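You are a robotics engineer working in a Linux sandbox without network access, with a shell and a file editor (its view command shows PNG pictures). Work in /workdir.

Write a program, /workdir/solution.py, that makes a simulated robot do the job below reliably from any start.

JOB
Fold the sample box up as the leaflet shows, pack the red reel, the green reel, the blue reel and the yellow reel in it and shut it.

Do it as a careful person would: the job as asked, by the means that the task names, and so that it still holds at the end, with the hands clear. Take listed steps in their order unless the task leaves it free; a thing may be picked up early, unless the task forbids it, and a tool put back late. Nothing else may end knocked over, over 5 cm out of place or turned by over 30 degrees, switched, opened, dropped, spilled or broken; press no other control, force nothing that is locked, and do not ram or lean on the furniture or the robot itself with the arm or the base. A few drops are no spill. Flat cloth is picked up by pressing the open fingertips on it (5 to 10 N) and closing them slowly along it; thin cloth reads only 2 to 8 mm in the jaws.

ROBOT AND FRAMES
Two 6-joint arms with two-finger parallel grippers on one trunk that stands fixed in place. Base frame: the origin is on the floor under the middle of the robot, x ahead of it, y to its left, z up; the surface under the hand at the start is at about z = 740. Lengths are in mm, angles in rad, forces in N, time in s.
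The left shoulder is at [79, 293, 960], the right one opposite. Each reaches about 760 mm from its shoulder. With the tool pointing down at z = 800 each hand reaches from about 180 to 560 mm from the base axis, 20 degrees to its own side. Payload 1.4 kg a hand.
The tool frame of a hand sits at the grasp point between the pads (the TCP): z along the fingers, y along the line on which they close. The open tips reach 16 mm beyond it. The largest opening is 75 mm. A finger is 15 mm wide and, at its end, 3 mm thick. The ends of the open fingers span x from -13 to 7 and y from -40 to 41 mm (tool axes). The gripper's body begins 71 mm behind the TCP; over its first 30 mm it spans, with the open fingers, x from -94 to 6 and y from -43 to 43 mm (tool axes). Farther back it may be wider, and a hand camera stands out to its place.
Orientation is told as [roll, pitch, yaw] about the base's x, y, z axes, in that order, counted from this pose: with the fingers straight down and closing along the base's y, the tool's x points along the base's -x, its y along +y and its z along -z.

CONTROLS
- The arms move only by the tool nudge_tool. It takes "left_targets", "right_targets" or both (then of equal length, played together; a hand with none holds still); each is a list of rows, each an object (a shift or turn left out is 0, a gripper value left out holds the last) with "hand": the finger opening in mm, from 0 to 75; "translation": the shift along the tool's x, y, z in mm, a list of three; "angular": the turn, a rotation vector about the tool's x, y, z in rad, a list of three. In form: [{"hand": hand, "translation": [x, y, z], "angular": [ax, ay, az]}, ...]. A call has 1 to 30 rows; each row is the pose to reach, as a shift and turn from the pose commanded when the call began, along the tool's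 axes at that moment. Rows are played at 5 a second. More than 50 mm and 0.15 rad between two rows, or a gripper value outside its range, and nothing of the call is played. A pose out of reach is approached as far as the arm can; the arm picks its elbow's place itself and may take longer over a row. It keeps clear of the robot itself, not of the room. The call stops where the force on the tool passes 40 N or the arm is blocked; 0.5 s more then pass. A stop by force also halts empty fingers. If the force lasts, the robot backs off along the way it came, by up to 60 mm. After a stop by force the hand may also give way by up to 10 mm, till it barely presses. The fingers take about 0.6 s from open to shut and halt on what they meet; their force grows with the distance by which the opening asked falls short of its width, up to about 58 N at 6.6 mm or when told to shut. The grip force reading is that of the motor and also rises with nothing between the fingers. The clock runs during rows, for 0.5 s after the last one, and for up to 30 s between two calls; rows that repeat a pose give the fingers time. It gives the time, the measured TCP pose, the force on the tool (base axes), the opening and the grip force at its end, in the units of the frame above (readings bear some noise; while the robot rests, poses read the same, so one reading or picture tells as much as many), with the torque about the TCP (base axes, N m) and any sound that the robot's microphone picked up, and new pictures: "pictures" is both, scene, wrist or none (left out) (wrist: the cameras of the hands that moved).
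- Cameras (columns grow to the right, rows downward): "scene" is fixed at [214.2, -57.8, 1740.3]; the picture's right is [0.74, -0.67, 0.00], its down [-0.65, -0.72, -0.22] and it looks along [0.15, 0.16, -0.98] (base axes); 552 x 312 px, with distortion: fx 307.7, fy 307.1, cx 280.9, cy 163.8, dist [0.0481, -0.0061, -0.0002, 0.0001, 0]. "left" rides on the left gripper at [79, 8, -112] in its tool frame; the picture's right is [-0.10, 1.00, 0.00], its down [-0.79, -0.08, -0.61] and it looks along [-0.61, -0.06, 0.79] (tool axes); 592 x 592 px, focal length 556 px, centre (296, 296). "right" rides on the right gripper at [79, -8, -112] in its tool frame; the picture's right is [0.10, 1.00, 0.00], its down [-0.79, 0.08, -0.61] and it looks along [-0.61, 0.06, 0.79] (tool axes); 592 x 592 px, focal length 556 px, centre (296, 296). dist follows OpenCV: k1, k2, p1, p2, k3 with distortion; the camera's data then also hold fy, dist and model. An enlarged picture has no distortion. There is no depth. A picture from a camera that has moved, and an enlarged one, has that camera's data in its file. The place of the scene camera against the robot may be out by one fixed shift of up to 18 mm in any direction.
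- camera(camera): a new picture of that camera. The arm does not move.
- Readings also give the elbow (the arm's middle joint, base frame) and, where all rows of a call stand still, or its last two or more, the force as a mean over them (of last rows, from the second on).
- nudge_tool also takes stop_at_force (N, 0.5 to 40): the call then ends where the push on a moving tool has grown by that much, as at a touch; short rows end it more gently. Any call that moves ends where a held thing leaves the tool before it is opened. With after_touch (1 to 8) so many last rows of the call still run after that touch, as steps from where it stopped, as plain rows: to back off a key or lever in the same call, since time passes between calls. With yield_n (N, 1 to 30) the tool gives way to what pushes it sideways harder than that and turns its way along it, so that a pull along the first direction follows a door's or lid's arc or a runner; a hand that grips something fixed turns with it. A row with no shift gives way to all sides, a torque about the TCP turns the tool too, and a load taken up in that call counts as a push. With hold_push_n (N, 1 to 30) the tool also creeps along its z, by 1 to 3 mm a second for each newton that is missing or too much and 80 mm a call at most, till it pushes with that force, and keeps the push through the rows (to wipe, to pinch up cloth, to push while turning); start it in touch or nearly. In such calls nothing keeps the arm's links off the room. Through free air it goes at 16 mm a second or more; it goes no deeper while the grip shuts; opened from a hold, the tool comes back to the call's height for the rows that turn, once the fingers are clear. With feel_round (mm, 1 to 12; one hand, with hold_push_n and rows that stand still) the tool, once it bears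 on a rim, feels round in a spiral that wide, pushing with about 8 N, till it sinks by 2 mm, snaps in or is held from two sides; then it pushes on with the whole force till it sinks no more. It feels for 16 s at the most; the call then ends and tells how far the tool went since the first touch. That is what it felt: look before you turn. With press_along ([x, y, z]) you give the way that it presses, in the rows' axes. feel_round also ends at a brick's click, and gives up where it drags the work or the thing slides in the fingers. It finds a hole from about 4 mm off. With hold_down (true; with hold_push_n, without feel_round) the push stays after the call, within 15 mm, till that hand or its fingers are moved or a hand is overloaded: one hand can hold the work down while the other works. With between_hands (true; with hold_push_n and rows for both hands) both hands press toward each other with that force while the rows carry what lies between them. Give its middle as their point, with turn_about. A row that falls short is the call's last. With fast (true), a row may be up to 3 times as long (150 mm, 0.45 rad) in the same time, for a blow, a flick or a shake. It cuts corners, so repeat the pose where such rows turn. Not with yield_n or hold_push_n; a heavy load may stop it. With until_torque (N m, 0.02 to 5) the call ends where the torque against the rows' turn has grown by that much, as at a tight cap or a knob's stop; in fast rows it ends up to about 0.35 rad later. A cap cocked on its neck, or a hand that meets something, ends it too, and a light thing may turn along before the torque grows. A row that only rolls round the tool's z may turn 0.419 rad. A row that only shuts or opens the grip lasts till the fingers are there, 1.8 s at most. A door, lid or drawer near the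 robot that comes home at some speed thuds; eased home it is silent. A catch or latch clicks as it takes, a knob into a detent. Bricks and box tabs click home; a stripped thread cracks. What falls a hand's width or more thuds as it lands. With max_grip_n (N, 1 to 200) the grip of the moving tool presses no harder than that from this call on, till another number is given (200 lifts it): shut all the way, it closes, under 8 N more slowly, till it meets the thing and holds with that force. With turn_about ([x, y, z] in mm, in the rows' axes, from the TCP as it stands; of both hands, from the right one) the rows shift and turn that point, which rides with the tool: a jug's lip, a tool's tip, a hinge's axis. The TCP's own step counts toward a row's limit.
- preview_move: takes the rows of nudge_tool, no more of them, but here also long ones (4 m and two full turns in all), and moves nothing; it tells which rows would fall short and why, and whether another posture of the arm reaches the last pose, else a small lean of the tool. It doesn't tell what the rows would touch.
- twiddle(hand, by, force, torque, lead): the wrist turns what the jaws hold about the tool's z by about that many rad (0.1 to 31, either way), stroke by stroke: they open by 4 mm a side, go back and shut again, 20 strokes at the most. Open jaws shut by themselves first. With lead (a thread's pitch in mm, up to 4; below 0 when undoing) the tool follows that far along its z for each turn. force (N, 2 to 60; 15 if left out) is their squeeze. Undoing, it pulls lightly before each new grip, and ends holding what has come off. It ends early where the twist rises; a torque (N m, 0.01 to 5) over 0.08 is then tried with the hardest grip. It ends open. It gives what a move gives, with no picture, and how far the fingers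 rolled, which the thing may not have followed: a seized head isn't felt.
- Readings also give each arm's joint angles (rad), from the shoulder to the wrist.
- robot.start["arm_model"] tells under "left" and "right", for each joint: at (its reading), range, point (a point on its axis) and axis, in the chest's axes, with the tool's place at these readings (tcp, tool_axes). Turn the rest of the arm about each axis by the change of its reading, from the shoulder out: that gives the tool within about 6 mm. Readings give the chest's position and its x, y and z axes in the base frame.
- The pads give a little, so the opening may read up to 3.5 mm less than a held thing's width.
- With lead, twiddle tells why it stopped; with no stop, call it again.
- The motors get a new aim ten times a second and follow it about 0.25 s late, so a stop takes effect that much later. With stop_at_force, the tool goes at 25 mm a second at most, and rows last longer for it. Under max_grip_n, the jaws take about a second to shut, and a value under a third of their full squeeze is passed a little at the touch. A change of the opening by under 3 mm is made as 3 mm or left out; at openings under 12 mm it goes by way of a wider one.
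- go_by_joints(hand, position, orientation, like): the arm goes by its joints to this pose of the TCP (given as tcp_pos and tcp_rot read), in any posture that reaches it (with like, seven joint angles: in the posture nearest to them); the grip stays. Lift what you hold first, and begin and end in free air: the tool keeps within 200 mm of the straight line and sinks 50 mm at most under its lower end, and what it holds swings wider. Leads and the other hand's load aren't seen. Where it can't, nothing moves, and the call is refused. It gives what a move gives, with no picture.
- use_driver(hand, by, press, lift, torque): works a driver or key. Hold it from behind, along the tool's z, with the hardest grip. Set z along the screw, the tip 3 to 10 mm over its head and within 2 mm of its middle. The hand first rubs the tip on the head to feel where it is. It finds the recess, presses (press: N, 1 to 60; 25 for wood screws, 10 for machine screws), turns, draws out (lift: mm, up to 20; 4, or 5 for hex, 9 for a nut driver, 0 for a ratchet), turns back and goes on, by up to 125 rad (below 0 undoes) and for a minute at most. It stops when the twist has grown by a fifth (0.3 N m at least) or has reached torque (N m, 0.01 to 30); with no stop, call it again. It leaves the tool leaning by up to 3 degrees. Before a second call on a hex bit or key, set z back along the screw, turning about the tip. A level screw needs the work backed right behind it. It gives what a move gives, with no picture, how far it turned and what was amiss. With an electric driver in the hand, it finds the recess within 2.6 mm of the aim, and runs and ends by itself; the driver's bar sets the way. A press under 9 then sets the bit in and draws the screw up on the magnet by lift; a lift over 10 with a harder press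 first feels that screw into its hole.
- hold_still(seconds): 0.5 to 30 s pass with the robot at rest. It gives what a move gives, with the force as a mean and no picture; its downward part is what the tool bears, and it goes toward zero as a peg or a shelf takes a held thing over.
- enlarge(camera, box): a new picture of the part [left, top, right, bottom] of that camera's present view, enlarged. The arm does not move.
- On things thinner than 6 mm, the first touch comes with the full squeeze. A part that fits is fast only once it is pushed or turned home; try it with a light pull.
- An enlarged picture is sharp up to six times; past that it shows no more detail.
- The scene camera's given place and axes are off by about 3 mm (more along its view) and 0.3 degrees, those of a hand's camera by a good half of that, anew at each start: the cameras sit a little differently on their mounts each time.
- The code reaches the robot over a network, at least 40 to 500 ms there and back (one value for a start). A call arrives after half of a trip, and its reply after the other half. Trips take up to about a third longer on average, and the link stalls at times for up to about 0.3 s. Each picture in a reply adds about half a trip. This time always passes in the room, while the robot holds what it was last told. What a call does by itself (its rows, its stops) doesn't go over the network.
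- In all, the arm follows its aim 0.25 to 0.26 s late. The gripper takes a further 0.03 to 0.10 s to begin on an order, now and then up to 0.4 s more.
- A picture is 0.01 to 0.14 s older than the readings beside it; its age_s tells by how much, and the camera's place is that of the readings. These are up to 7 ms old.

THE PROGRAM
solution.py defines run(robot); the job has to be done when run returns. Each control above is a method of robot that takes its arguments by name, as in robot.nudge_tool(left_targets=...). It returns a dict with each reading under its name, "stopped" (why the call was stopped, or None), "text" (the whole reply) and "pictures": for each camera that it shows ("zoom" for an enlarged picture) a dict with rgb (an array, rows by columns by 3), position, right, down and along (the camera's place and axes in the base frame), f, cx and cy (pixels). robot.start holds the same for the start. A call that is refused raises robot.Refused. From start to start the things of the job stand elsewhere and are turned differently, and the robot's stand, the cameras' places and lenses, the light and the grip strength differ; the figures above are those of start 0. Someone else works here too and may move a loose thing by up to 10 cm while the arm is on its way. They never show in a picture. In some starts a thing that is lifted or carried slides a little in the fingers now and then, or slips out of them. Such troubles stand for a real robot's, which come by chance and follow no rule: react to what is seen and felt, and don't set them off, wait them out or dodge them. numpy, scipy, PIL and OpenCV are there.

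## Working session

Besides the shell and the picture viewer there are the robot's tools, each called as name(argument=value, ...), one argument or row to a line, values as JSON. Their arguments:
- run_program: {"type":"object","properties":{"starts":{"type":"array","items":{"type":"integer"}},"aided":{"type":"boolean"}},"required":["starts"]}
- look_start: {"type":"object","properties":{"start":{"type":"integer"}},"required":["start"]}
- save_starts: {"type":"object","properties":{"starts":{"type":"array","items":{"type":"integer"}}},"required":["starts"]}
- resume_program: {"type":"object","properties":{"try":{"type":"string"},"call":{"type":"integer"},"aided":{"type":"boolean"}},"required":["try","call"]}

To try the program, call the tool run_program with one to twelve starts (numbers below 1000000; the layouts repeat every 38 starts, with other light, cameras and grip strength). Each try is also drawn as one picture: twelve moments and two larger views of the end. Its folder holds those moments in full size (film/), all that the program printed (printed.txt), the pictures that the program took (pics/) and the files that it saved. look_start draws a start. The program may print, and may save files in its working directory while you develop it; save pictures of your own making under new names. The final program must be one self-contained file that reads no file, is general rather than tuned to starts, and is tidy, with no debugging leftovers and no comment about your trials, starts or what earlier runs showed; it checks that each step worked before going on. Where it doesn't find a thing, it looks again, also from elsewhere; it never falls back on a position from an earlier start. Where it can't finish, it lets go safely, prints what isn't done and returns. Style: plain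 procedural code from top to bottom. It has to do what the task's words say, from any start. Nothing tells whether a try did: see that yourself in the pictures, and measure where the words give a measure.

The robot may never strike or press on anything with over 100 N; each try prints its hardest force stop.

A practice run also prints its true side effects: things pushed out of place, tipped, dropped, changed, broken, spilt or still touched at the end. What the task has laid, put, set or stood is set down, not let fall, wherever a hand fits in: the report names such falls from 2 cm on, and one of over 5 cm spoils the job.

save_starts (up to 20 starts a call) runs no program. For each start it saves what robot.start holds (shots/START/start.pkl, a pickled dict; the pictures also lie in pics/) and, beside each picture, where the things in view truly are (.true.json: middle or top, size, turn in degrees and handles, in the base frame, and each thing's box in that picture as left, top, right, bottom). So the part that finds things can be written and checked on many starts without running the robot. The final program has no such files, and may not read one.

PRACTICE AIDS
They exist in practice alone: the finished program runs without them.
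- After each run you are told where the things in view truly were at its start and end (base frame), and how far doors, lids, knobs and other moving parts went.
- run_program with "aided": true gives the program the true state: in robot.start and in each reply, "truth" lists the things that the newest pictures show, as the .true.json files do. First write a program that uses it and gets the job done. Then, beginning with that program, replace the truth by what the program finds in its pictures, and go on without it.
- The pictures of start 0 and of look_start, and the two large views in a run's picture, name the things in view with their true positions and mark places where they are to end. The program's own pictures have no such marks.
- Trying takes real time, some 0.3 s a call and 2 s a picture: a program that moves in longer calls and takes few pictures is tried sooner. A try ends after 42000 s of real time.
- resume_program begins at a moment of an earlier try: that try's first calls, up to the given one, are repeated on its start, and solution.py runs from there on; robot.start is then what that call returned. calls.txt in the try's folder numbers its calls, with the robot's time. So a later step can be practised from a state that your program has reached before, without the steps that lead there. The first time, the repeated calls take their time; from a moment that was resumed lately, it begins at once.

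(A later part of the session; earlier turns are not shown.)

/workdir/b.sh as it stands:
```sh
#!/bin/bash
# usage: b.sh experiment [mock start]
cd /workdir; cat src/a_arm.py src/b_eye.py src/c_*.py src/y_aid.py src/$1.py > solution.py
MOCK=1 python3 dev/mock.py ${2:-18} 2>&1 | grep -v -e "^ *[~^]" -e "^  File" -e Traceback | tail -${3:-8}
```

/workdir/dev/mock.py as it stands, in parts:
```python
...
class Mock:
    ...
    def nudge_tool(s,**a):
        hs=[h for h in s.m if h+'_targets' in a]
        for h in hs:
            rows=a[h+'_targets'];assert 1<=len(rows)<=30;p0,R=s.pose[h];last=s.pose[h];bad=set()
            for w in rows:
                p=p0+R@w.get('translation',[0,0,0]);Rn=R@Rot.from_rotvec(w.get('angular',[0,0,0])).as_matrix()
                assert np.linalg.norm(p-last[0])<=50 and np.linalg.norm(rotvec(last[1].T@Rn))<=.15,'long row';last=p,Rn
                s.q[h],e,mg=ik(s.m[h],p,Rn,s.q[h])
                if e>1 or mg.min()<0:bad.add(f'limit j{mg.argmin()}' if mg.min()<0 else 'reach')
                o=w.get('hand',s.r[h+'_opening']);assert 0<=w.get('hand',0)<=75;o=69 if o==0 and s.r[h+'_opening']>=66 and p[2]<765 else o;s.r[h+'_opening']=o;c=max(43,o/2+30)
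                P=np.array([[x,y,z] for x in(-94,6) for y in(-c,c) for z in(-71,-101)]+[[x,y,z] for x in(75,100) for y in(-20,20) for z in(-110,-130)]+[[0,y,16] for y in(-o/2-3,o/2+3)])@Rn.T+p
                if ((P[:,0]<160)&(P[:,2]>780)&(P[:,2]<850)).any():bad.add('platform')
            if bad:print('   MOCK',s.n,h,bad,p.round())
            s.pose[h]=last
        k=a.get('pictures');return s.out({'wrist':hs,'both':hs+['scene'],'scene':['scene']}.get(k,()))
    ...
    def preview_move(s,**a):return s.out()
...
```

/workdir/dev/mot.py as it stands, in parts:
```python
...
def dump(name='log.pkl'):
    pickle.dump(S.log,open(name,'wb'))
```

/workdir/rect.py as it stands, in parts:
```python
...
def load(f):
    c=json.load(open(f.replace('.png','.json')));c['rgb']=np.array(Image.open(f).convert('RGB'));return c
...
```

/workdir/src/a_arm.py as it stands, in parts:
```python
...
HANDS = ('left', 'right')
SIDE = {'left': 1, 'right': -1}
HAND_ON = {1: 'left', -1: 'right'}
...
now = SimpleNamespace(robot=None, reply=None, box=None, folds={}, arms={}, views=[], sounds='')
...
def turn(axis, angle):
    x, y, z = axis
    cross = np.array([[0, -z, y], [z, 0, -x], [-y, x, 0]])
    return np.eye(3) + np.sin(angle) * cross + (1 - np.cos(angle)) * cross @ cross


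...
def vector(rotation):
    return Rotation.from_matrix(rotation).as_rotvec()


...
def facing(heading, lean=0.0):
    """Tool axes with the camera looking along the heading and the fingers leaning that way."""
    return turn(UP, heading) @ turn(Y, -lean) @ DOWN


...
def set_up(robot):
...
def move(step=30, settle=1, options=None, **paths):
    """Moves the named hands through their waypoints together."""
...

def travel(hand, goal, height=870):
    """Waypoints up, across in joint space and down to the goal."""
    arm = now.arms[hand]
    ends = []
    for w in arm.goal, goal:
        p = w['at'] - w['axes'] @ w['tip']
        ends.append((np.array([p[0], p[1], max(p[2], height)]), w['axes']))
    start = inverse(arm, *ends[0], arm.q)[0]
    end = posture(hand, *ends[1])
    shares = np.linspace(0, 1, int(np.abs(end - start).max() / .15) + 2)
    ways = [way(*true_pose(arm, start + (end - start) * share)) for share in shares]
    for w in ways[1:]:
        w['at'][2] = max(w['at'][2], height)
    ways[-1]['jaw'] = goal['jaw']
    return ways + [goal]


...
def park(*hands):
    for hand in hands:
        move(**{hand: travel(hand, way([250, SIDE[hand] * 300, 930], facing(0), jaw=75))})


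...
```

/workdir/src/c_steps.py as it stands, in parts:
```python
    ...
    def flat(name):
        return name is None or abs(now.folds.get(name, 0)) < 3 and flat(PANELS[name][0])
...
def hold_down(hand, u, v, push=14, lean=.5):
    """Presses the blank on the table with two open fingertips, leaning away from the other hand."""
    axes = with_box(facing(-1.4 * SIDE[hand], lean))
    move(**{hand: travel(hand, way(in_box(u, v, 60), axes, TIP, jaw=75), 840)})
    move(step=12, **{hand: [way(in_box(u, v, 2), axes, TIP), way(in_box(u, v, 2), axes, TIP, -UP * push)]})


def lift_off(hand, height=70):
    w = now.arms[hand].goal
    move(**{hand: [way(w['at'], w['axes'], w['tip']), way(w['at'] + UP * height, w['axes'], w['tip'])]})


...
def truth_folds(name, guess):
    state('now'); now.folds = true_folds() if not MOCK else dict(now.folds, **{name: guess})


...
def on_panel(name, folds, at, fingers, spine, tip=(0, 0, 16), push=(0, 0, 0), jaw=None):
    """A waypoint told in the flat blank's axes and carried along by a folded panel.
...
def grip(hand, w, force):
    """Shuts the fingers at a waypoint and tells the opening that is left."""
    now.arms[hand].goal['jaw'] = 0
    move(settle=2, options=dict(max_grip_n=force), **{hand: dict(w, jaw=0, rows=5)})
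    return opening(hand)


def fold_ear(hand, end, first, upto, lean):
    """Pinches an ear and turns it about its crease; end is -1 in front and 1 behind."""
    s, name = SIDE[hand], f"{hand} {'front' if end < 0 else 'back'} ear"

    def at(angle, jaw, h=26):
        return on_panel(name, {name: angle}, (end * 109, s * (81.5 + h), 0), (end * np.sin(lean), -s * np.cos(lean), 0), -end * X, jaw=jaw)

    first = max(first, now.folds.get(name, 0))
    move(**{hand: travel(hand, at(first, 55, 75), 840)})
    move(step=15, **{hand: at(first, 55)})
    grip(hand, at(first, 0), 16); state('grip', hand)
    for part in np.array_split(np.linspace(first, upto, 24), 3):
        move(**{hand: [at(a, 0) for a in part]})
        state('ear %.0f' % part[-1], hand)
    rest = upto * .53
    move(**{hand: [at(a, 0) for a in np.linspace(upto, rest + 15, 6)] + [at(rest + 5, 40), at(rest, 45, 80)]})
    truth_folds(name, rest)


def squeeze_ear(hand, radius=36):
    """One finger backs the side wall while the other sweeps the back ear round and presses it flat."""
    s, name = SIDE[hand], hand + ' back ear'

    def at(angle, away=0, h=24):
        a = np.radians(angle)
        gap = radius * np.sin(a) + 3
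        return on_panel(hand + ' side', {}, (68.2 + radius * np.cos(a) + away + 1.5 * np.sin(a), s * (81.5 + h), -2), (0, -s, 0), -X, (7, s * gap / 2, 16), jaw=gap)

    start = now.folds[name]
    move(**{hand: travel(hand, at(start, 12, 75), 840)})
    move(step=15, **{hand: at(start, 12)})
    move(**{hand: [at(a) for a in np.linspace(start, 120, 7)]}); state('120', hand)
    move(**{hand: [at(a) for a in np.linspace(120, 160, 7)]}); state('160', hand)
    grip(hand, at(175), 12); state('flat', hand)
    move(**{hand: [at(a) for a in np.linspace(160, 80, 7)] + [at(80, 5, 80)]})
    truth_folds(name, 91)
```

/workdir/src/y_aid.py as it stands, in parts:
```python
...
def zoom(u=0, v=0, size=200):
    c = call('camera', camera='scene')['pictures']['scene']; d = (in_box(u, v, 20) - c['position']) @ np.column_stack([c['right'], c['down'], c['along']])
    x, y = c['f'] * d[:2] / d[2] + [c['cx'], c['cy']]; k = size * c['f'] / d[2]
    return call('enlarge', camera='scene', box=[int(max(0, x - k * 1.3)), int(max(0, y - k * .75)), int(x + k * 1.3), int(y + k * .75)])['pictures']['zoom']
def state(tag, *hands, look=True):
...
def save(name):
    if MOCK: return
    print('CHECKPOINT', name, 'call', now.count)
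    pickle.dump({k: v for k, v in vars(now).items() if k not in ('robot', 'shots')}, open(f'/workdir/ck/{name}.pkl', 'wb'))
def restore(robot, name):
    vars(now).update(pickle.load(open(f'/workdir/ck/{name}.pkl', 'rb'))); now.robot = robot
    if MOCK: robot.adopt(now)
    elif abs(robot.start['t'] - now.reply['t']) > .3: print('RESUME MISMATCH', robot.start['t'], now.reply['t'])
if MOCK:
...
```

run_program(
  starts=[7],
  aided=true,
)

```text
start 7: the program ran to its end; ended at 207 s after 97 calls; force stops 0; side effects: none; picture: runs/043_start7/film.png
truly, at the start (base frame, mm): sample box middle [306.0, -21.0, 741.0], turned -90.0 degrees; reel middle [336.0, 304.0, 754.0], turned 93.0 degrees; sample box inside top [307.0, -21.0, 743.0], turned -90.0 degrees; reel middle [246.0, 299.0, 754.0], turned 93.0 degrees; reel middle [303.0, -382.0, 754.0], turned -19.0 degrees; reel middle [332.0, -297.0, 754.0], turned -19.0 degrees; sample box left side middle [305.0, 85.0, 741.0], turned to -0.0 degrees (shut 90.0, open 0.0); sample box right back ear middle [401.0, -126.0, 741.0], turned to 0.0 degrees (shut 90.0, open 0.0); sample box right side middle [306.0, -126.0, 741.0], turned to -0.0 degrees (shut 90.0, open 0.0); sample box left back ear middle [400.0, 85.0, 741.0], turned to 0.0 degrees (shut 90.0, open 0.0); sample box left front ear middle [207.0, 84.0, 741.0], turned to -0.0 degrees (shut 90.0, open 0.0); sample box back wall middle [401.0, -20.0, 741.0], turned to -0.0 degrees (shut 90.0, open 0.0); sample box right lid wing middle [495.0, -115.0, 741.0], turned to 0.0 degrees (shut 90.0, open 0.0); sample box right front ear middle [209.0, -127.0, 741.0], turned to -0.0 degrees (shut 90.0, open 0.0); sample box front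 wall middle [210.0, -21.0, 741.0], turned to -0.0 degrees (shut 90.0, open 0.0); second sample tray middle [318.0, -340.0, 746.0], turned -19.0 degrees
truly, at the end (base frame, mm): sample box middle [307.0, -21.0, 742.0], turned -90.0 degrees; reel middle [336.0, 304.0, 754.0], turned 93.0 degrees; sample box inside top [308.0, -21.0, 743.0], turned -90.0 degrees; reel middle [246.0, 299.0, 754.0], turned 93.0 degrees; reel middle [303.0, -382.0, 754.0], turned -19.0 degrees; reel middle [332.0, -297.0, 754.0], turned -19.0 degrees; first sample tray middle [291.0, 301.0, 746.0], turned 93.0 degrees; second sample tray middle [318.0, -340.0, 746.0], turned -19.0 degrees; sample box right front ear middle [210.0, -110.0, 764.0], turned to -0.7 degrees (shut 90.0, open 0.0); sample box right side middle [307.0, -110.0, 765.0], turned to 72.9 degrees (shut 90.0, open 0.0); sample box left front ear middle [209.0, 67.0, 764.0], turned to -0.8 degrees (shut 90.0, open 0.0); sample box left side middle [306.0, 68.0, 765.0], turned to 73.1 degrees (shut 90.0, open 0.0); sample box right back ear middle [402.0, -109.0, 764.0], turned to -0.7 degrees (shut 90.0, open 0.0); sample box left back ear middle [401.0, 68.0, 764.0], turned to -0.8 degrees (shut 90.0, open 0.0); sample box front wall middle [211.0, -21.0, 742.0], turned to 0.0 degrees (shut 90.0, open 0.0); sample box wall top middle [183.0, -22.0, 742.0], turned to -0.0 degrees (shut 90.0, open 0.0)
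truly, parts that move: sample box left side turns from 90 (shut) to 0 (open) degrees: -0 at the start, -0 to 138.5 on the way, 73.1 at the end; sample box right back ear turns from 90 (shut) to 0 (open) degrees: 0 at the start, -8.1 to 0 on the way, -0.7 at the end; sample box right side turns from 90 (shut) to 0 (open) degrees: -0 at the start, -0 to 138.7 on the way, 72.9 at the end; sample box left back ear turns from 90 (shut) to 0 (open) degrees: 0 at the start, -7.9 to 0 on the way, -0.8 at the end; sample box left front ear turns from 90 (shut) to 0 (open) degrees: -0 at the start, -7.9 to -0 on the way, -0.8 at the end; sample box back wall turns from 90 (shut) to 0 (open) degrees: -0 at the start, -0 to 0.1 on the way, 0 at the end; sample box right lid wing turns from 90 (shut) to 0 (open) degrees: 0 at the start, 0 to 0 on the way, 0 at the end; sample box right front ear turns from 90 (shut) to 0 (open) degrees: -0 at the start, -8.1 to -0 on the way, -0.7 at the end
  . match left 126 143
  . match left 254 270
  . match left 196 215
  . match left 146 158
  . match left 124 138
  . match left 194 202
  . match left 269 276
  . match right 190 208
  . match right 236 275
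  . match right 154 214
  . match right 141 155
  . match right 135 136
  . match right 193 213
  . match right 271 317
  . fits [0.8  0.44 0.37 0.33 0.71 0.34 0.26 0.49 0.38 0.62 0.43 0.78 0.17 0.3 ] [309.84 -23.1    0.  ] [0, 21, -1, -30, -30, 16, 0, 3, -3, 4, -17, 2, -2, 1, -2, -5, 1, -1] [0, 21, 3, -17, 19, 48, 0, -3, -2, 4, -13, 0, -1, 0, -4, 4, 2, 0]
CHECKPOINT cal7 call 37
  . match left 159 169
  . box [311.  -22.6] 0.2
down #41 l e[-3,1,-2] F[-3,2,12] o74.9 g0 | 306,-21,741 y0 t0  
closed #43 l e[-3,0,-2] F[-2,4,26] o67.3 g9 | 306,-20,741 y0 t0  
rolled #45 l e[-7,4,0] F[-2,3,28] o58.1 g8 | 306,-20,741 y0 t0 ls=49 
now #47 | 306,-20,742 y0 t0 ls=22 
  . match left 101 107
  . box [309.4 -22.1] 0.2
hold #51 r e[-3,-2,0] F[1,-1,18] o74.9 g0 | 306,-20,741 y0 t0 ls=22 
touch #53 l e[0,0,1] F[-5,8,2] o39.9 g2 | 306,-20,741 y0 t0 ls=23 
arc 48 #55 l e[0,2,-1] F[3,2,-3] o39.9 g2 | 306,-20,741 y0 t0 ls=47 
arc 80 #57 l e[0,-2,-1] F[-1,6,2] o39.9 g1 | 306,-20,741 y0 t0 ls=82 
arc 111 #59 l e[1,-2,0] F[-3,7,1] o39.9 g1 | 306,-20,741 y0 t0 ls=109 
arc 143 #61 l e[0,-3,1] F[-4,8,8] o39.9 g1 | 306,-20,741 y0 t0 ls=138 lbe=-8 lfe=-8 
now #64 | 306,-20,742 y0 t0 ls=73 
  . match right 169 171
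  . box [309.6 -23.1] -0.2
down #69 r e[-4,-1,-3] F[-1,-3,13] o74.9 g0 | 306,-20,741 y0 t0 ls=73 
closed #71 r e[-3,0,-3] F[-1,-3,27] o68.8 g14 | 306,-21,741 y0 t0 ls=73 
rolled #73 r e[-6,-3,0] F[0,-2,27] o60.0 g8 | 306,-21,741 y0 t0 rs=50 ls=73 
now #75 | 306,-21,742 y0 t0 rs=22 ls=73 
  . match right 105 106
  . box [306.7 -24.4] 0.0
hold #79 l e[-3,2,0] F[1,0,18] o74.5 g0 | 306,-21,741 y0 t0 ls=73 rs=22 
touch #81 r e[1,1,1] F[-4,-5,1] o41.4 g0 | 306,-21,741 y0 t0 ls=73 rs=23 
arc 48 #83 r e[0,0,0] F[1,-4,-3] o41.4 g1 | 306,-21,741 y0 t0 ls=73 rs=47 
arc 80 #85 r e[1,3,0] F[-2,-4,-2] o41.4 g1 | 306,-21,742 y0 t0 ls=73 rs=82 
arc 111 #87 r e[1,3,0] F[-3,-7,1] o41.4 g2 | 306,-21,741 y0 t0 ls=73 rs=109 
arc 143 #89 r e[1,4,1] F[-3,-8,7] o41.4 g2 | 306,-21,741 y0 t0 ls=73 rs=139 rbe=-8 rfe=-8 
now #92 | 307,-21,742 y0 t0 ls=73 rs=73 
CHECKPOINT sides7 call 97
```

```bash
cd /workdir; python3 - <<'E'
s=open('src/c_steps.py').read()
a=s.index('def fold_ear'); b=s.index('def squeeze_ear')
s=s[:a]+'''def fold_ear(hand, end, first, upto, lean, spine=1, radius=41):
    """Pinches an ear and turns it about its crease; end is -1 in front and 1 behind."""
    s, name = SIDE[hand], f"{hand} {'front' if end < 0 else 'back'} ear"

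    def at(angle, jaw, h=26):
        return on_panel(name, {name: angle}, (end * (68.2 + radius), s * (81.5 + h), 0), (end * np.sin(lean), -s * np.cos(lean), 0), -end * X * spine, jaw=jaw)

    first = max(first, now.folds.get(name, 0))
    move(**{hand: travel(hand, at(first, 55, 75), 840)})
    move(step=15, **{hand: at(first, 55)})
    grip(hand, at(first, 0), 16); state('grip', hand)
    for part in np.array_split(np.linspace(first, upto, int((upto - first) / 6)), 2):
        move(**{hand: [at(a, 0) for a in part]})
        state('ear %.0f' % part[-1], hand)
    rest = max(first, upto * .53)
    move(**{hand: [at(a, 0) for a in np.linspace(upto, rest + 15, 6)] + [at(rest + 5, 40), at(rest, 45, 80)]})
    truth_folds(name, rest)


'''+s[b:]
open('src/c_steps.py','w').write(s)
E
cat > src/e3.py <<'E'
def run(robot):
    restore(robot, 'sides7')
    for hand in 'right', 'left':
        other = HAND_ON[-SIDE[hand]]
        hold_down(other, 0, 52 * SIDE[other], 12)
        fold_ear(hand, -1, 0, 66, 0, -1, 46)
        fold_ear(hand, -1, 60, 160, .3); fold_ear(hand, 1, 0, 130, .1); squeeze_ear(hand)
        lift_off(other); park(*HANDS)
    zoom(); save('ears7')
E
./b.sh e3 7 20
```

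```text
   MOCK 13 right {'platform'} [ 273. -105.  786.]
   MOCK 14 right {'platform'} [237. -93. 854.]
   MOCK 43 left {'platform'} [273.  63. 784.]
   MOCK 44 left {'platform'} [238.  51. 853.]
mock ok 62 calls
```

```bash
cd /workdir; sed -i 's/fold_ear(hand, -1, 60, 160, .3)/fold_ear(hand, -1, 65, 160, .05)/' src/e3.py; ./b.sh e3 7 20
```

```text
mock ok 62 calls
```

resume_program(
  try="043_start7",
  call=97,
  aided=true,
)

```text
start 7: the program crashed; ended at 244 s after 15 calls; force stops 0; side effects: sample box is still touched; picture: runs/044_start7/film.png
truly, at the start (base frame, mm): sample box middle [306.0, -21.0, 741.0], turned -90.0 degrees; reel middle [336.0, 304.0, 754.0], turned 93.0 degrees; sample box inside top [307.0, -21.0, 743.0], turned -90.0 degrees; reel middle [246.0, 299.0, 754.0], turned 93.0 degrees; reel middle [303.0, -382.0, 754.0], turned -19.0 degrees; reel middle [332.0, -297.0, 754.0], turned -19.0 degrees; sample box left side middle [305.0, 85.0, 741.0], turned to -0.0 degrees (shut 90.0, open 0.0); sample box right back ear middle [401.0, -126.0, 741.0], turned to 0.0 degrees (shut 90.0, open 0.0); sample box right side middle [306.0, -126.0, 741.0], turned to -0.0 degrees (shut 90.0, open 0.0); sample box left back ear middle [400.0, 85.0, 741.0], turned to 0.0 degrees (shut 90.0, open 0.0); sample box left front ear middle [207.0, 84.0, 741.0], turned to -0.0 degrees (shut 90.0, open 0.0); sample box back wall middle [401.0, -20.0, 741.0], turned to -0.0 degrees (shut 90.0, open 0.0); sample box right lid wing middle [495.0, -115.0, 741.0], turned to 0.0 degrees (shut 90.0, open 0.0); sample box right front ear middle [209.0, -127.0, 741.0], turned to -0.0 degrees (shut 90.0, open 0.0); sample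 box front wall middle [210.0, -21.0, 741.0], turned to -0.0 degrees (shut 90.0, open 0.0); second sample tray middle [318.0, -340.0, 746.0], turned -19.0 degrees
truly, at the end (base frame, mm): sample box middle [307.0, -21.0, 741.0], turned -90.0 degrees; reel middle [336.0, 304.0, 754.0], turned 93.0 degrees; sample box inside top [309.0, -21.0, 743.0], turned -90.0 degrees; reel middle [246.0, 299.0, 754.0], turned 93.0 degrees; reel middle [303.0, -382.0, 754.0], turned -19.0 degrees; reel middle [332.0, -297.0, 754.0], turned -19.0 degrees; sample box left side middle [306.0, 67.0, 765.0], turned to 73.1 degrees (shut 90.0, open 0.0); sample box right front ear middle [214.0, -96.0, 769.0], turned to 31.5 degrees (shut 90.0, open 0.0); sample box left front ear middle [209.0, 67.0, 764.0], turned to -0.8 degrees (shut 90.0, open 0.0); sample box front wall middle [211.0, -22.0, 742.0], turned to 0.0 degrees (shut 90.0, open 0.0); sample box left back ear middle [402.0, 68.0, 764.0], turned to -0.8 degrees (shut 90.0, open 0.0); sample box right side middle [307.0, -110.0, 764.0], turned to 72.0 degrees (shut 90.0, open 0.0); sample box wall top middle [184.0, -22.0, 742.0], turned to -0.0 degrees (shut 90.0, open 0.0); sample box back wall middle [403.0, -21.0, 741.0], turned to 0.0 degrees (shut 90.0, open 0.0); sample box inner wall middle [157.0, -22.0, 742.0], turned to -0.0 degrees (shut 90.0, open 0.0); sample box right back ear middle [403.0, -110.0, 764.0], turned to -0.7 degrees (shut 90.0, open 0.0)
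truly, parts that move: sample box left side turns from 90 (shut) to 0 (open) degrees: -0 at the start, -0 to 138.5 on the way, 73.1 at the end; sample box right back ear turns from 90 (shut) to 0 (open) degrees: 0 at the start, -8.1 to 0 on the way, -0.7 at the end; sample box right side turns from 90 (shut) to 0 (open) degrees: -0 at the start, -0 to 138.7 on the way, 72 at the end; sample box left back ear turns from 90 (shut) to 0 (open) degrees: 0 at the start, -7.9 to 0 on the way, -0.8 at the end; sample box left front ear turns from 90 (shut) to 0 (open) degrees: -0 at the start, -7.9 to -0 on the way, -0.8 at the end; sample box back wall turns from 90 (shut) to 0 (open) degrees: -0 at the start, -0 to 0.1 on the way, 0 at the end; sample box right lid wing turns from 90 (shut) to 0 (open) degrees: 0 at the start, 0 to 0 on the way, 0 at the end; sample box right front ear turns from 90 (shut) to 0 (open) degrees: -0 at the start, -8.1 to 64.7 on the way, 31.5 at the end
RESUME MISMATCH 206.7 206.2
grip #103 r e[-3,0,-2] F[0,0,1] o2.7 g21 | 307,-21,741 y0 t0 ls=73 rs=72 
ear 33 #105 r e[-3,2,-1] F[-1,-2,2] o2.7 g22 | 307,-21,741 y0 t0 rfe=32 ls=73 rs=72 
ear 66 #107 r e[0,5,0] F[0,1,-2] o2.7 g22 | 307,-21,741 y0 t0 rfe=65 ls=73 rs=72 
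now #109 | 307,-21,741 y0 t0 ls=73 rfe=32 rs=72 
   TEXT ['t: 243.6', "right hand out of reach, approached as far as the arm can: row 1 (row 1: the arm would meet the robot's body; short by 3.0 mm and 0.0 rad)", "right joints allow a turn about the tool's z of: [3.491, 0.0]"]
Traceback (most recent call last):
  File "solution.py", line 744, in run
    fold_ear(hand, -1, 65, 160, .05); fold_ear(hand, 1, 0, 130, .1); squeeze_ear(hand)
    ~~~~~~~~^^^^^^^^^^^^^^^^^^^^^^^^
  File "solution.py", line 649, in fold_ear
    move(step=15, **{hand: at(first, 55)})
    ~~~~^^^^^^^^^^^^^^^^^^^^^^^^^^^^^^^^^^
  File "solution.py", line 211, in move
    play({hand: path[first:first + 30] for hand, path in fine.items()}, options or {})
    ~~~~^^^^^^^^^^^^^^^^^^^^^^^^^^^^^^^^^^^^^^^^^^^^^^^^^^^^^^^^^^^^^^^^^^^^^^^^^^^^^^
  File "solution.py", line 228, in play
    raise Trouble(f"a move was cut short: {reply['stopped'] or 'out of reach'}")
<run_path>.Trouble: a move was cut short: out of reach
```

```bash
cd /workdir; python3 - <<'E'
s=open('src/c_steps.py').read()
a=s.index('def squeeze_ear')
s=s[:a]+'''def squeeze_ear(hand, end, radius=38, h=26):
    """One finger backs the side wall while the other sweeps the ear round and presses it flat."""
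    s, name = SIDE[hand], f"{hand} {'front' if end < 0 else 'back'} ear"
    edge = 7 if end > 0 else -8 - .9 * (45 - h)

    def at(angle, h=h):
        a = np.radians(angle)
        inner = radius * np.sin(a) - np.interp(angle, [50, 90, 120], [10, 0, -1.5])
        gap = max(inner + np.interp(angle, [90, 120], [6, 2]), 15 if angle < 90 else 0)
        beyond = radius * np.cos(a) + 1.5 * np.sin(a) - (np.interp(angle, [140, 175], [0, 12]) if end < 0 else 0)
        return on_panel(hand + ' side', {}, (end * (68.2 + beyond), s * (81.5 + h), inner), (0, -s, 0), -X, (edge, -s * gap / 2, 16), jaw=gap)

    start = now.folds[name] - 18
    move(**{hand: travel(hand, at(start, 75), 840)})
    move(step=15, **{hand: at(start)})
    move(**{hand: [at(a) for a in np.linspace(start, 90, 7)]}); state('90', hand)
    move(**{hand: [at(a) for a in np.linspace(90, 125, 5)]}); state('125', hand)
    move(**{hand: [at(a) for a in np.linspace(125, 160, 5)]}); state('160', hand)
    grip(hand, at(175), 12); state('flat', hand)
    move(**{hand: [at(a) for a in np.linspace(160, 80, 7)] + [at(75, 80)]})
    truth_folds(name, 91)
'''
open('src/c_steps.py','w').write(s)
s=open('src/y_aid.py').read()
s=s.replace("> .3: print('RESUME","> .8: print('RESUME")
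open('src/y_aid.py','w').write(s)
E
cat > src/e3.py <<'E'
def run(robot):
    restore(robot, 'sides7')
    for hand in 'right', 'left':
        other = HAND_ON[-SIDE[hand]]
        hold_down(other, 0, 52 * SIDE[other], 12)
        fold_ear(hand, -1, 0, 66, 0, -1, 46); squeeze_ear(hand, -1)
        fold_ear(hand, 1, 0, 110, .1); squeeze_ear(hand, 1)
        lift_off(other); park(*HANDS)
    zoom(); save('ears7')
E
./b.sh e3 7 20
```

```text
mock ok 64 calls
```

resume_program(
  try="043_start7",
  call=97,
  aided=true,
)

```text
start 7: the program crashed; ended at 236 s after 13 calls; force stops 0; side effects: sample box is still touched; picture: runs/045_start7/film.png
truly, at the start (base frame, mm): sample box middle [306.0, -21.0, 741.0], turned -90.0 degrees; reel middle [336.0, 304.0, 754.0], turned 93.0 degrees; sample box inside top [307.0, -21.0, 743.0], turned -90.0 degrees; reel middle [246.0, 299.0, 754.0], turned 93.0 degrees; reel middle [303.0, -382.0, 754.0], turned -19.0 degrees; reel middle [332.0, -297.0, 754.0], turned -19.0 degrees; sample box left side middle [305.0, 85.0, 741.0], turned to -0.0 degrees (shut 90.0, open 0.0); sample box right back ear middle [401.0, -126.0, 741.0], turned to 0.0 degrees (shut 90.0, open 0.0); sample box right side middle [306.0, -126.0, 741.0], turned to -0.0 degrees (shut 90.0, open 0.0); sample box left back ear middle [400.0, 85.0, 741.0], turned to 0.0 degrees (shut 90.0, open 0.0); sample box left front ear middle [207.0, 84.0, 741.0], turned to -0.0 degrees (shut 90.0, open 0.0); sample box back wall middle [401.0, -20.0, 741.0], turned to -0.0 degrees (shut 90.0, open 0.0); sample box right lid wing middle [495.0, -115.0, 741.0], turned to 0.0 degrees (shut 90.0, open 0.0); sample box right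 front ear middle [209.0, -127.0, 741.0], turned to -0.0 degrees (shut 90.0, open 0.0); sample box front wall middle [210.0, -21.0, 741.0], turned to -0.0 degrees (shut 90.0, open 0.0); second sample tray middle [318.0, -340.0, 746.0], turned -19.0 degrees
truly, at the end (base frame, mm): sample box middle [307.0, -21.0, 741.0], turned -90.0 degrees; reel middle [336.0, 304.0, 754.0], turned 93.0 degrees; sample box inside top [309.0, -21.0, 743.0], turned -90.0 degrees; reel middle [246.0, 299.0, 754.0], turned 93.0 degrees; reel middle [303.0, -382.0, 754.0], turned -19.0 degrees; reel middle [332.0, -297.0, 754.0], turned -19.0 degrees; sample box left side middle [306.0, 67.0, 765.0], turned to 73.1 degrees (shut 90.0, open 0.0); sample box right front ear middle [214.0, -97.0, 769.0], turned to 31.5 degrees (shut 90.0, open 0.0); sample box left front ear middle [209.0, 67.0, 764.0], turned to -0.8 degrees (shut 90.0, open 0.0); sample box front wall middle [211.0, -22.0, 742.0], turned to 0.0 degrees (shut 90.0, open 0.0); sample box left back ear middle [401.0, 68.0, 764.0], turned to -0.8 degrees (shut 90.0, open 0.0); sample box back wall middle [403.0, -21.0, 741.0], turned to 0.0 degrees (shut 90.0, open 0.0); sample box wall top middle [184.0, -22.0, 742.0], turned to -0.0 degrees (shut 90.0, open 0.0); sample box inner wall middle [157.0, -22.0, 742.0], turned to -0.0 degrees (shut 90.0, open 0.0); sample box right side middle [308.0, -110.0, 764.0], turned to 71.8 degrees (shut 90.0, open 0.0); sample box right back ear middle [403.0, -110.0, 764.0], turned to -0.7 degrees (shut 90.0, open 0.0)
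truly, parts that move: sample box left side turns from 90 (shut) to 0 (open) degrees: -0 at the start, -0 to 73.1 on the way, 73.1 at the end; sample box right back ear turns from 90 (shut) to 0 (open) degrees: 0 at the start, -0.7 to 0 on the way, -0.7 at the end; sample box right side turns from 90 (shut) to 0 (open) degrees: -0 at the start, -0 to 72.9 on the way, 71.8 at the end; sample box left back ear turns from 90 (shut) to 0 (open) degrees: 0 at the start, -0.8 to 0 on the way, -0.8 at the end; sample box left front ear turns from 90 (shut) to 0 (open) degrees: -0 at the start, -0.8 to -0 on the way, -0.8 at the end; sample box back wall turns from 90 (shut) to 0 (open) degrees: -0 at the start, -0 to -0 on the way, 0 at the end; sample box right lid wing turns from 90 (shut) to 0 (open) degrees: 0 at the start, 0 to 0 on the way, 0 at the end; sample box right front ear turns from 90 (shut) to 0 (open) degrees: -0 at the start, -0.9 to 64.5 on the way, 31.5 at the end
grip #103 r e[-4,0,-3] F[1,1,1] o2.7 g23 | 307,-21,741 y0 t0 ls=73 rs=72 
ear 33 #105 r e[-4,3,-1] F[-1,-1,1] o2.7 g24 | 307,-21,741 y0 t0 ls=73 rfe=31 rs=72 
ear 66 #107 r e[0,5,0] F[0,0,-2] o2.7 g23 | 307,-21,742 y0 t0 ls=73 rfe=64 rs=72 
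now #109 | 307,-21,741 y0 t0 ls=73 rfe=32 rs=72 
   TEXT ['t: 236.1', "right hand out of reach, approached as far as the arm can: row 7 (row 7: the arm would meet the robot's body; short by 6.0 mm and 0.087 rad)", "right joints allow a turn about the tool's z of: [0.0, -0.524]"]
Traceback (most recent call last):
  File "solution.py", line 746, in run
    fold_ear(hand, -1, 0, 66, 0, -1, 46); squeeze_ear(hand, -1)
                                          ~~~~~~~~~~~^^^^^^^^^^
  File "solution.py", line 672, in squeeze_ear
    move(**{hand: travel(hand, at(start, 75), 840)})
    ~~~~^^^^^^^^^^^^^^^^^^^^^^^^^^^^^^^^^^^^^^^^^^^^
  File "solution.py", line 211, in move
    play({hand: path[first:first + 30] for hand, path in fine.items()}, options or {})
    ~~~~^^^^^^^^^^^^^^^^^^^^^^^^^^^^^^^^^^^^^^^^^^^^^^^^^^^^^^^^^^^^^^^^^^^^^^^^^^^^^^
  File "solution.py", line 228, in play
    raise Trouble(f"a move was cut short: {reply['stopped'] or 'out of reach'}")
<run_path>.Trouble: a move was cut short: out of reach
```

```bash
cd /workdir; grep -n "preview" -r dev/*.py | head -5; cat > src/e4.py <<'E'
import re
def probe(hand, R, y, z, jaw):
    p0, R0 = now.arms[hand].sent
    rows = [dict(translation=(R0.T @ (np.array([x, y, z]) - p0)).tolist(), angular=vector(R0.T @ R).tolist(), hand=jaw) for x in np.arange(330, 99, -8)]
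    t = now.robot.preview_move(**{hand + '_targets': rows})['text']
    return t
def run(robot):
    set_up(robot); park(*HANDS)
    out = []
    for hd in 0, -45, -90, -135, 45:
        for lean in -.3, 0, .3:
            for roll in (0, -.3) if lean == 0 else (0,):
                for z in 760, 785, 820, 860, 900:
                    for jaw in 10, 75:
                        R = turn(X, roll) @ facing(np.radians(hd), lean)
                        out.append((hd, lean, roll, z, jaw, 80, probe('left', R, 80, z, jaw)))
    for y in -40, 0, 40, 120, 160, 200:
        for z in 760, 785, 820, 860, 900:
            out.append((0, 0, 0, z, 10, y, probe('left', facing(0), y, z, 10)))
    pickle.dump(out, open('/workdir/ck/probe.pkl', 'wb'))
    print(out[0][-1][:700])
E
./b.sh e4 7 3
```

```text
dev/e1.py:7:    print(robot.preview_move(right_targets=[{'translation':[-500,0,0]}]))
dev/e9.py:6:    return S.robot.preview_move(**a)
dev/mock.py:41:    def preview_move(s,**a):return s.out()

mock ok 234 calls
```

run_program(
  starts=[7],
  aided=true,
)

```text
start 7: the program ran to its end; ended at 49 s after 234 calls; force stops 0; side effects: none; picture: runs/046_start7/film.png
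truly, at the start (base frame, mm): sample box middle [306.0, -21.0, 741.0], turned -90.0 degrees; reel middle [336.0, 304.0, 754.0], turned 93.0 degrees; sample box inside top [307.0, -21.0, 743.0], turned -90.0 degrees; reel middle [246.0, 299.0, 754.0], turned 93.0 degrees; reel middle [303.0, -382.0, 754.0], turned -19.0 degrees; reel middle [332.0, -297.0, 754.0], turned -19.0 degrees; sample box left side middle [305.0, 85.0, 741.0], turned to -0.0 degrees (shut 90.0, open 0.0); sample box right back ear middle [401.0, -126.0, 741.0], turned to 0.0 degrees (shut 90.0, open 0.0); sample box right side middle [306.0, -126.0, 741.0], turned to -0.0 degrees (shut 90.0, open 0.0); sample box left back ear middle [400.0, 85.0, 741.0], turned to 0.0 degrees (shut 90.0, open 0.0); sample box left front ear middle [207.0, 84.0, 741.0], turned to -0.0 degrees (shut 90.0, open 0.0); sample box back wall middle [401.0, -20.0, 741.0], turned to -0.0 degrees (shut 90.0, open 0.0); sample box right lid wing middle [495.0, -115.0, 741.0], turned to 0.0 degrees (shut 90.0, open 0.0); sample box right front ear middle [209.0, -127.0, 741.0], turned to -0.0 degrees (shut 90.0, open 0.0); sample box front wall middle [210.0, -21.0, 741.0], turned to -0.0 degrees (shut 90.0, open 0.0); second sample tray middle [318.0, -340.0, 746.0], turned -19.0 degrees
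truly, at the end (base frame, mm): sample box middle [306.0, -21.0, 741.0], turned -90.0 degrees; reel middle [336.0, 304.0, 754.0], turned 93.0 degrees; sample box inside top [307.0, -21.0, 743.0], turned -90.0 degrees; reel middle [246.0, 299.0, 754.0], turned 93.0 degrees; reel middle [303.0, -382.0, 754.0], turned -19.0 degrees; reel middle [332.0, -297.0, 754.0], turned -19.0 degrees; first sample tray middle [291.0, 301.0, 746.0], turned 93.0 degrees; second sample tray middle [318.0, -340.0, 746.0], turned -19.0 degrees; sample box right front ear middle [209.0, -127.0, 741.0], turned to -0.0 degrees (shut 90.0, open 0.0); sample box right side middle [306.0, -126.0, 741.0], turned to -0.0 degrees (shut 90.0, open 0.0); sample box left front ear middle [207.0, 84.0, 741.0], turned to -0.0 degrees (shut 90.0, open 0.0); sample box left side middle [305.0, 85.0, 741.0], turned to -0.0 degrees (shut 90.0, open 0.0); sample box right back ear middle [401.0, -126.0, 741.0], turned to 0.0 degrees (shut 90.0, open 0.0); sample box left back ear middle [400.0, 85.0, 741.0], turned to 0.0 degrees (shut 90.0, open 0.0); sample box front wall middle [210.0, -21.0, 741.0], turned to -0.0 degrees (shut 90.0, open 0.0); sample box wall top middle [182.0, -22.0, 741.0], turned to -0.0 degrees (shut 90.0, open 0.0)
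truly, parts that move: sample box left side turns from 90 (shut) to 0 (open) degrees: -0 at the start, -0 to -0 on the way, -0 at the end; sample box right back ear turns from 90 (shut) to 0 (open) degrees: 0 at the start, 0 to 0 on the way, 0 at the end; sample box right side turns from 90 (shut) to 0 (open) degrees: -0 at the start, -0 to -0 on the way, -0 at the end; sample box left back ear turns from 90 (shut) to 0 (open) degrees: 0 at the start, 0 to 0 on the way, 0 at the end; sample box left front ear turns from 90 (shut) to 0 (open) degrees: -0 at the start, -0 to -0 on the way, -0 at the end; sample box back wall turns from 90 (shut) to 0 (open) degrees: -0 at the start, -0 to -0 on the way, -0 at the end; sample box right lid wing turns from 90 (shut) to 0 (open) degrees: 0 at the start, 0 to 0 on the way, 0 at the end; sample box right front ear turns from 90 (shut) to 0 (open) degrees: -0 at the start, -0 to -0 on the way, -0 at the end
left hand would fall short: row 23, 24, 25, 26, 27, 28, 29 (row 23: the arm would meet the robot's body; short by 7.0 mm and 0.0 rad; no clear posture reaches the last pose from here)
```

```bash
cd /workdir; python3 - <<'E'
import pickle,re,collections
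o=pickle.load(open('ck/probe.pkl','rb'))
T=collections.OrderedDict()
for hd,lean,roll,z,jaw,y,t in o:
    m=re.search(r"\(row (\d+): ([^;]*); short by ([\d.]+) mm",t)
    if m:
        x=330-8*(int(m[1])-1)+float(m[3]); s=f'{x:.0f}'+('' if 'body' in m[2] else '?')
        if m[1]=='1': s='r1'
    else: s='-'
    T.setdefault((hd,lean,roll,y),collections.defaultdict(list))[z].append(s)
for k,v in T.items(): print(k,' | '.join('/'.join(a) for a in v.values()))
E
```

```text
(0, -0.3, 0, 80) 161/161 | 169/169 | 176/176 | 176/176 | -/-
(0, 0, 0, 80) 171/171 | 172/172 | 171/171 | 171/171 | -/-
(0, 0, -0.3, 80) 250/250 | 171/171 | 171/171 | 171/171 | -/-
(0, 0.3, 0, 80) 299/299 | 194/194 | 183/183 | 170/170 | -/-
(-45, -0.3, 0, 80) 201/201 | 201/201 | 201/201 | 201/201 | -/-
(-45, 0, 0, 80) 213/213 | 213/213 | 208/208 | 199/199 | -/-
(-45, 0, -0.3, 80) 237/237 | 213/213 | 205/205 | 198/198 | -/-
(-45, 0.3, 0, 80) 258/258 | 226/226 | 217/217 | 198/198 | -/-
(-90, -0.3, 0, 80) 228/228 | 228/228 | 228/228 | 208/208 | -/-
(-90, 0, 0, 80) 228/228 | 228/228 | 220/220 | 207/207 | -/-
(-90, 0, -0.3, 80) 228/228 | 228/228 | 222/222 | 208/208 | -/-
(-90, 0.3, 0, 80) 228/228 | 228/228 | 222/222 | 208/208 | -/-
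(-135, -0.3, 0, 80) 285/285 | 285/285 | 285/285 | 212/212 | -/-
(-135, 0, 0, 80) 275/275 | 275/275 | 244/244 | 206/206 | -/-
(-135, 0, -0.3, 80) 275/275 | 274/274 | 245/245 | 210/210 | -/-
(-135, 0.3, 0, 80) 259/259 | 253/253 | 224/224 | 204/204 | -/-
(45, -0.3, 0, 80) 201/201 | 201/201 | 201/201 | 201/201 | -/-
(45, 0, 0, 80) 212/212 | 212/212 | 208/208 | 199/199 | -/-
(45, 0, -0.3, 80) 212/212 | 212/212 | 211/211 | 200/200 | -/-
(45, 0.3, 0, 80) 272/272 | 226/226 | 217/217 | 198/198 | 138?/138?
(0, 0, 0, -40) 172 | 171 | 172 | 171 | -
(0, 0, 0, 0) 171 | 171 | 171 | 171 | -
(0, 0, 0, 40) 171 | 171 | 171 | 171 | -
(0, 0, 0, 120) 171 | 171 | 171 | 171 | -
(0, 0, 0, 160) 171 | 171 | 171 | 171 | -
(0, 0, 0, 200) 192 | 171 | 172 | 172 | 123
```

```bash
cd /workdir; python3 - <<'E'
s=open('dev/mock.py').read()
a=s.index(";c=max(43,o/2+30)"); b=s.index("            if bad:print")
s=s[:a]+'''
                c=o/2+3.5;V=np.array([[7,c,16],[-8,c,16],[7,c+23,-60],[-80,c+23,-60],[-94,max(c+23,43),-75],[7,max(c+23,43),-100],[86,45,-108],[100,20,-125],[7,20,-100]])
                V=np.r_[V,V*[1,-1,1]]@Rn.T+p;t=np.linspace(0,1,12)[:,None,None];n=len(V)//2
                P=np.concatenate([(V[[i,i+n]]*t+V[[j,j+n]]*(1-t)).reshape(-1,3) for i,j in[(0,2),(1,3),(3,4),(2,5),(6,7),(6,8)]])
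                z=P[(P[:,2]>775)&(P[:,2]<856),0]
                if len(z) and z.min()<166:gap=min(gap,z.min()-164);bad.add('platform')
'''+s[b:]
s=s.replace("bad=set()","bad=set();gap=99").replace("h,bad,p.round())","h,bad,round(gap),p.round())")
open('dev/mock.py','w').write(s)
s=open('src/c_steps.py').read()
s=s.replace("beyond = radius * np.cos(a) + 1.5","beyond = min(radius * np.cos(a), 20 if end < 0 else 30) + 1.5")
s=s.replace("inner = radius * np.sin(a) -","inner = np.sin(a) * min(radius, (20 if end < 0 else 30) / max(np.cos(a), .1)) -")
s=s.replace("travel(hand, at(start, 75), 840)","travel(hand, at(start, 75))").replace("travel(hand, at(first, 55, 75), 840)","travel(hand, at(first, 55, 75))")
s=s.replace("at(rest + 5, 40), at(rest, 45, 80)]","at(rest + 5, 30), at(rest, 30, 80)]").replace("at(first, 55, 75)","at(first, 36, 75)").replace("at(first, 55)","at(first, 36)")
open('src/c_steps.py','w').write(s)
s=open('src/a_arm.py').read()
s=s.replace("def travel(hand, goal, height=870):","def travel(hand, goal, height=885):")
open('src/a_arm.py','w').write(s)
E
./b.sh e3 7 20
```

```text
mock ok 64 calls
```

resume_program(
  try="043_start7",
  call=97,
  aided=true,
)

```text
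start 7: the program crashed; ended at 371 s after 82 calls; force stops 1, the hardest at 40 N; side effects: none; picture: runs/047_start7/film.png
truly, at the start (base frame, mm): sample box middle [306.0, -21.0, 741.0], turned -90.0 degrees; reel middle [336.0, 304.0, 754.0], turned 93.0 degrees; sample box inside top [307.0, -21.0, 743.0], turned -90.0 degrees; reel middle [246.0, 299.0, 754.0], turned 93.0 degrees; reel middle [303.0, -382.0, 754.0], turned -19.0 degrees; reel middle [332.0, -297.0, 754.0], turned -19.0 degrees; sample box left side middle [305.0, 85.0, 741.0], turned to -0.0 degrees (shut 90.0, open 0.0); sample box right back ear middle [401.0, -126.0, 741.0], turned to 0.0 degrees (shut 90.0, open 0.0); sample box right side middle [306.0, -126.0, 741.0], turned to -0.0 degrees (shut 90.0, open 0.0); sample box left back ear middle [400.0, 85.0, 741.0], turned to 0.0 degrees (shut 90.0, open 0.0); sample box left front ear middle [207.0, 84.0, 741.0], turned to -0.0 degrees (shut 90.0, open 0.0); sample box back wall middle [401.0, -20.0, 741.0], turned to -0.0 degrees (shut 90.0, open 0.0); sample box right lid wing middle [495.0, -115.0, 741.0], turned to 0.0 degrees (shut 90.0, open 0.0); sample box right front ear middle [209.0, -127.0, 741.0], turned to -0.0 degrees (shut 90.0, open 0.0); sample box front wall middle [210.0, -21.0, 741.0], turned to -0.0 degrees (shut 90.0, open 0.0); second sample tray middle [318.0, -340.0, 746.0], turned -19.0 degrees
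truly, at the end (base frame, mm): sample box middle [306.0, -20.0, 742.0], turned -89.0 degrees; reel middle [336.0, 304.0, 754.0], turned 93.0 degrees; sample box inside top [308.0, -20.0, 743.0], turned -89.0 degrees; reel middle [246.0, 299.0, 754.0], turned 93.0 degrees; reel middle [303.0, -382.0, 754.0], turned -19.0 degrees; reel middle [332.0, -297.0, 754.0], turned -19.0 degrees; sample box left back ear middle [388.0, 56.0, 774.0], turned to 57.3 degrees (shut 90.0, open 0.0); sample box right side middle [308.0, -109.0, 764.0], turned to 71.7 degrees (shut 90.0, open 0.0); sample box right back ear middle [374.0, -82.0, 773.0], turned to 93.4 degrees (shut 90.0, open 0.0); sample box right front ear middle [223.0, -88.0, 772.0], turned to 55.0 degrees (shut 90.0, open 0.0); sample box left side middle [304.0, 74.0, 762.0], turned to 59.7 degrees (shut 90.0, open 0.0); sample box back wall middle [402.0, -17.0, 742.0], turned to 0.0 degrees (shut 90.0, open 0.0); sample box front wall middle [211.0, -22.0, 742.0], turned to 0.0 degrees (shut 90.0, open 0.0); sample box left lid wing middle [493.0, 80.0, 742.0], turned to 0.0 degrees (shut 90.0, open 0.0); sample box wall top middle [183.0, -22.0, 742.0], turned to -0.0 degrees (shut 90.0, open 0.0); sample box lid middle [493.0, -15.0, 742.0], turned to -0.0 degrees (shut 90.0, open 0.0)
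truly, parts that move: sample box left side turns from 90 (shut) to 0 (open) degrees: -0 at the start, -0 to 77.3 on the way, 59.7 at the end; sample box right back ear turns from 90 (shut) to 0 (open) degrees: 0 at the start, -0.9 to 172 on the way, 93.4 at the end; sample box right side turns from 90 (shut) to 0 (open) degrees: -0 at the start, -0 to 75.7 on the way, 71.7 at the end; sample box left back ear turns from 90 (shut) to 0 (open) degrees: 0 at the start, -1.4 to 110.6 on the way, 57.3 at the end; sample box left front ear turns from 90 (shut) to 0 (open) degrees: -0 at the start, -0.8 to 116.7 on the way, 62.2 at the end; sample box back wall turns from 90 (shut) to 0 (open) degrees: -0 at the start, -0 to 0.1 on the way, 0 at the end; sample box right lid wing turns from 90 (shut) to 0 (open) degrees: 0 at the start, 0 to 0 on the way, 0 at the end; sample box right front ear turns from 90 (shut) to 0 (open) degrees: -0 at the start, -0.8 to 94.8 on the way, 55 at the end
=93 rfe=55 ls=72 
ear 33 #154 l e[-1,-2,-1] F[-2,3,1] o2.3 g24 | 307,-23,741 y0 t0 lfe=32 rs=72 rbe=93 rfe=55 ls=72 
ear 66 #156 l e[2,-5,0] F[0,0,-2] o2.3 g24 | 307,-23,742 y0 t0 lfe=65 rs=72 rbe=93 rfe=55 ls=72 
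now #158 | 307,-23,741 y0 t0 rs=72 rbe=93 rfe=55 lfe=32 ls=72 
90 #162 l e[-7,1,-1] F[-4,1,1] o43.7 g0 | 307,-23,741 y0 t0 rs=72 lfe=62 rbe=93 rfe=55 ls=77 
125 #164 l e[-11,-7,4] F[-6,1,4] o35.0 g1 | 307,-23,741 y0 t0 rs=72 lfe=85 rbe=93 rfe=55 ls=74 
160 #166 l e[-28,-7,7] F[-8,-1,6] o17.1 g0 | 309,-22,741 y0 t0 rs=72 lfe=89 rbe=93 rfe=55 ls=71 
flat #168 l e[-29,-6,8] F[-6,1,7] o0.0 g2 | 309,-22,741 y-1 t0 rs=72 lfe=117 rbe=93 rfe=55 ls=67 
now #170 | 309,-22,741 y-1 t0 rs=72 rbe=93 lfe=62 rfe=55 ls=57 
grip #174 l e[-1,-1,-4] F[-3,1,2] o2.3 g25 | 309,-22,741 y-1 t0 rs=72 rbe=93 rfe=55 ls=57 
ear 52 #176 l e[2,4,-8] F[5,0,-2] o2.3 g25 | 309,-22,741 y0 t0 lbe=51 rs=72 rbe=93 rfe=55 ls=58 
ear 110 #178 l e[6,8,-7] F[7,-1,-5] o2.3 g25 | 306,-20,742 y1 t0 lbe=111 rs=72 ls=59 rbe=93 rfe=55 lfe=62 
   TEXT ['t: 370.6', "left joints allow a turn about the tool's z of: [1.396, -2.793]", 'stops so far: 1, the hardest at 40 N', 'stopped in row 13 (right hand): the force on the tool passed its limit at 40 N (the readings are from after the stop); the commanded pose is now the measured one']
Traceback (most recent call last):
  File "solution.py", line 747, in run
    fold_ear(hand, 1, 0, 110, .1); squeeze_ear(hand, 1)
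    ~~~~~~~~^^^^^^^^^^^^^^^^^^^^^
  File "solution.py", line 655, in fold_ear
    move(**{hand: [at(a, 0) for a in np.linspace(upto, rest + 15, 6)] + [at(rest + 5, 30), at(rest, 30, 80)]})
    ~~~~^^^^^^^^^^^^^^^^^^^^^^^^^^^^^^^^^^^^^^^^^^^^^^^^^^^^^^^^^^^^^^^^^^^^^^^^^^^^^^^^^^^^^^^^^^^^^^^^^^^^^^
  File "solution.py", line 211, in move
    play({hand: path[first:first + 30] for hand, path in fine.items()}, options or {})
    ~~~~^^^^^^^^^^^^^^^^^^^^^^^^^^^^^^^^^^^^^^^^^^^^^^^^^^^^^^^^^^^^^^^^^^^^^^^^^^^^^^
  File "solution.py", line 228, in play
    raise Trouble(f"a move was cut short: {reply['stopped'] or 'out of reach'}")
<run_path>.Trouble: a move was cut short: stopped in row 13 (right hand): the force on the tool passed its limit at 40 N (the readings are from after the stop); the commanded pose is now the measured one
```

```bash
cd /workdir; head -22 runs/047_start7/printed.txt | cut -c1-130; tail -4 runs/047_start7/calls.txt | cut -c1-200
```

```text
grip #103 r e[-3,-1,-2] F[0,0,1] o2.7 g23 | 307,-21,741 y0 t0 ls=73 rs=72 
ear 33 #105 r e[-2,2,-1] F[-4,-2,3] o2.7 g24 | 307,-21,741 y0 t0 rfe=31 ls=73 rs=72 
ear 66 #107 r e[0,5,0] F[-2,-1,-1] o2.7 g23 | 307,-21,742 y0 t0 rfe=65 ls=73 rs=72 
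now #109 | 307,-21,741 y0 t0 ls=73 rfe=32 rs=72 
90 #113 r e[-9,-2,-1] F[-3,0,2] o44.1 g0 | 307,-21,741 y0 t0 ls=73 rfe=63 rs=76 
125 #115 r e[-14,7,4] F[-5,0,4] o35.3 g1 | 307,-21,741 y0 t0 ls=73 rfe=86 rs=73 
160 #117 r e[-32,7,7] F[-8,0,6] o17.9 g0 | 308,-21,741 y1 t0 ls=73 rfe=92 rs=69 
flat #119 r e[-39,1,5] F[-8,0,7] o0.0 g1 | 308,-21,741 y1 t0 ls=73 rfe=95 rs=67 
now #121 | 308,-22,741 y1 t0 ls=73 rfe=55 rs=73 
grip #125 r e[-5,1,-4] F[0,-1,1] o2.7 g19 | 308,-22,741 y1 t0 ls=73 rs=73 
ear 52 #127 r e[-1,-6,-6] F[1,-1,-3] o2.7 g20 | 308,-22,741 y1 t0 rbe=51 ls=73 rs=73 
ear 110 #129 r e[7,-9,-6] F[6,1,-4] o2.7 g20 | 307,-23,742 y0 t0 rbe=110 ls=73 rs=75 rfe=55 
now #131 | 307,-23,741 y0 t0 ls=73 rbe=57 rs=73 rfe=55 
90 #135 r e[2,-2,-3] F[2,0,0] o44.5 g0 | 307,-23,741 y0 t0 rbe=92 ls=73 rs=74 
125 #137 r e[7,-1,-3] F[5,1,-2] o35.3 g0 | 307,-23,741 y0 t0 rbe=119 ls=73 rs=72 rfe=55 
160 #139 r e[8,1,-2] F[6,3,-2] o15.2 g1 | 307,-23,741 y0 t0 rbe=159 ls=73 rs=74 rfe=55 
flat #141 r e[9,0,-1] F[5,2,0] o7.2 g11 | 307,-23,741 y0 t0 rbe=172 ls=73 rs=74 rfe=55 
now #143 | 307,-23,741 y0 t0 ls=73 rbe=93 rs=72 rfe=55 
grip #152 l e[-2,1,-2] F[-1,0,2] o2.3 g24 | 307,-23,741 y0 t0 rs=72 rbe=93 rfe=55 ls=72 
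ear 33 #154 l e[-1,-2,-1] F[-2,3,1] o2.3 g24 | 307,-23,741 y0 t0 lfe=32 rs=72 rbe=93 rfe=55 ls=72 
ear 66 #156 l e[2,-5,0] F[0,0,-2] o2.3 g24 | 307,-23,742 y0 t0 lfe=65 rs=72 rbe=93 rfe=55 ls=72 
now #158 | 307,-23,741 y0 t0 rs=72 rbe=93 rfe=55 lfe=32 ls=72 
176 362.6 s camera
177 367.2 s nudge_tool
178 367.4 s camera
179 370.6 s nudge_tool
```

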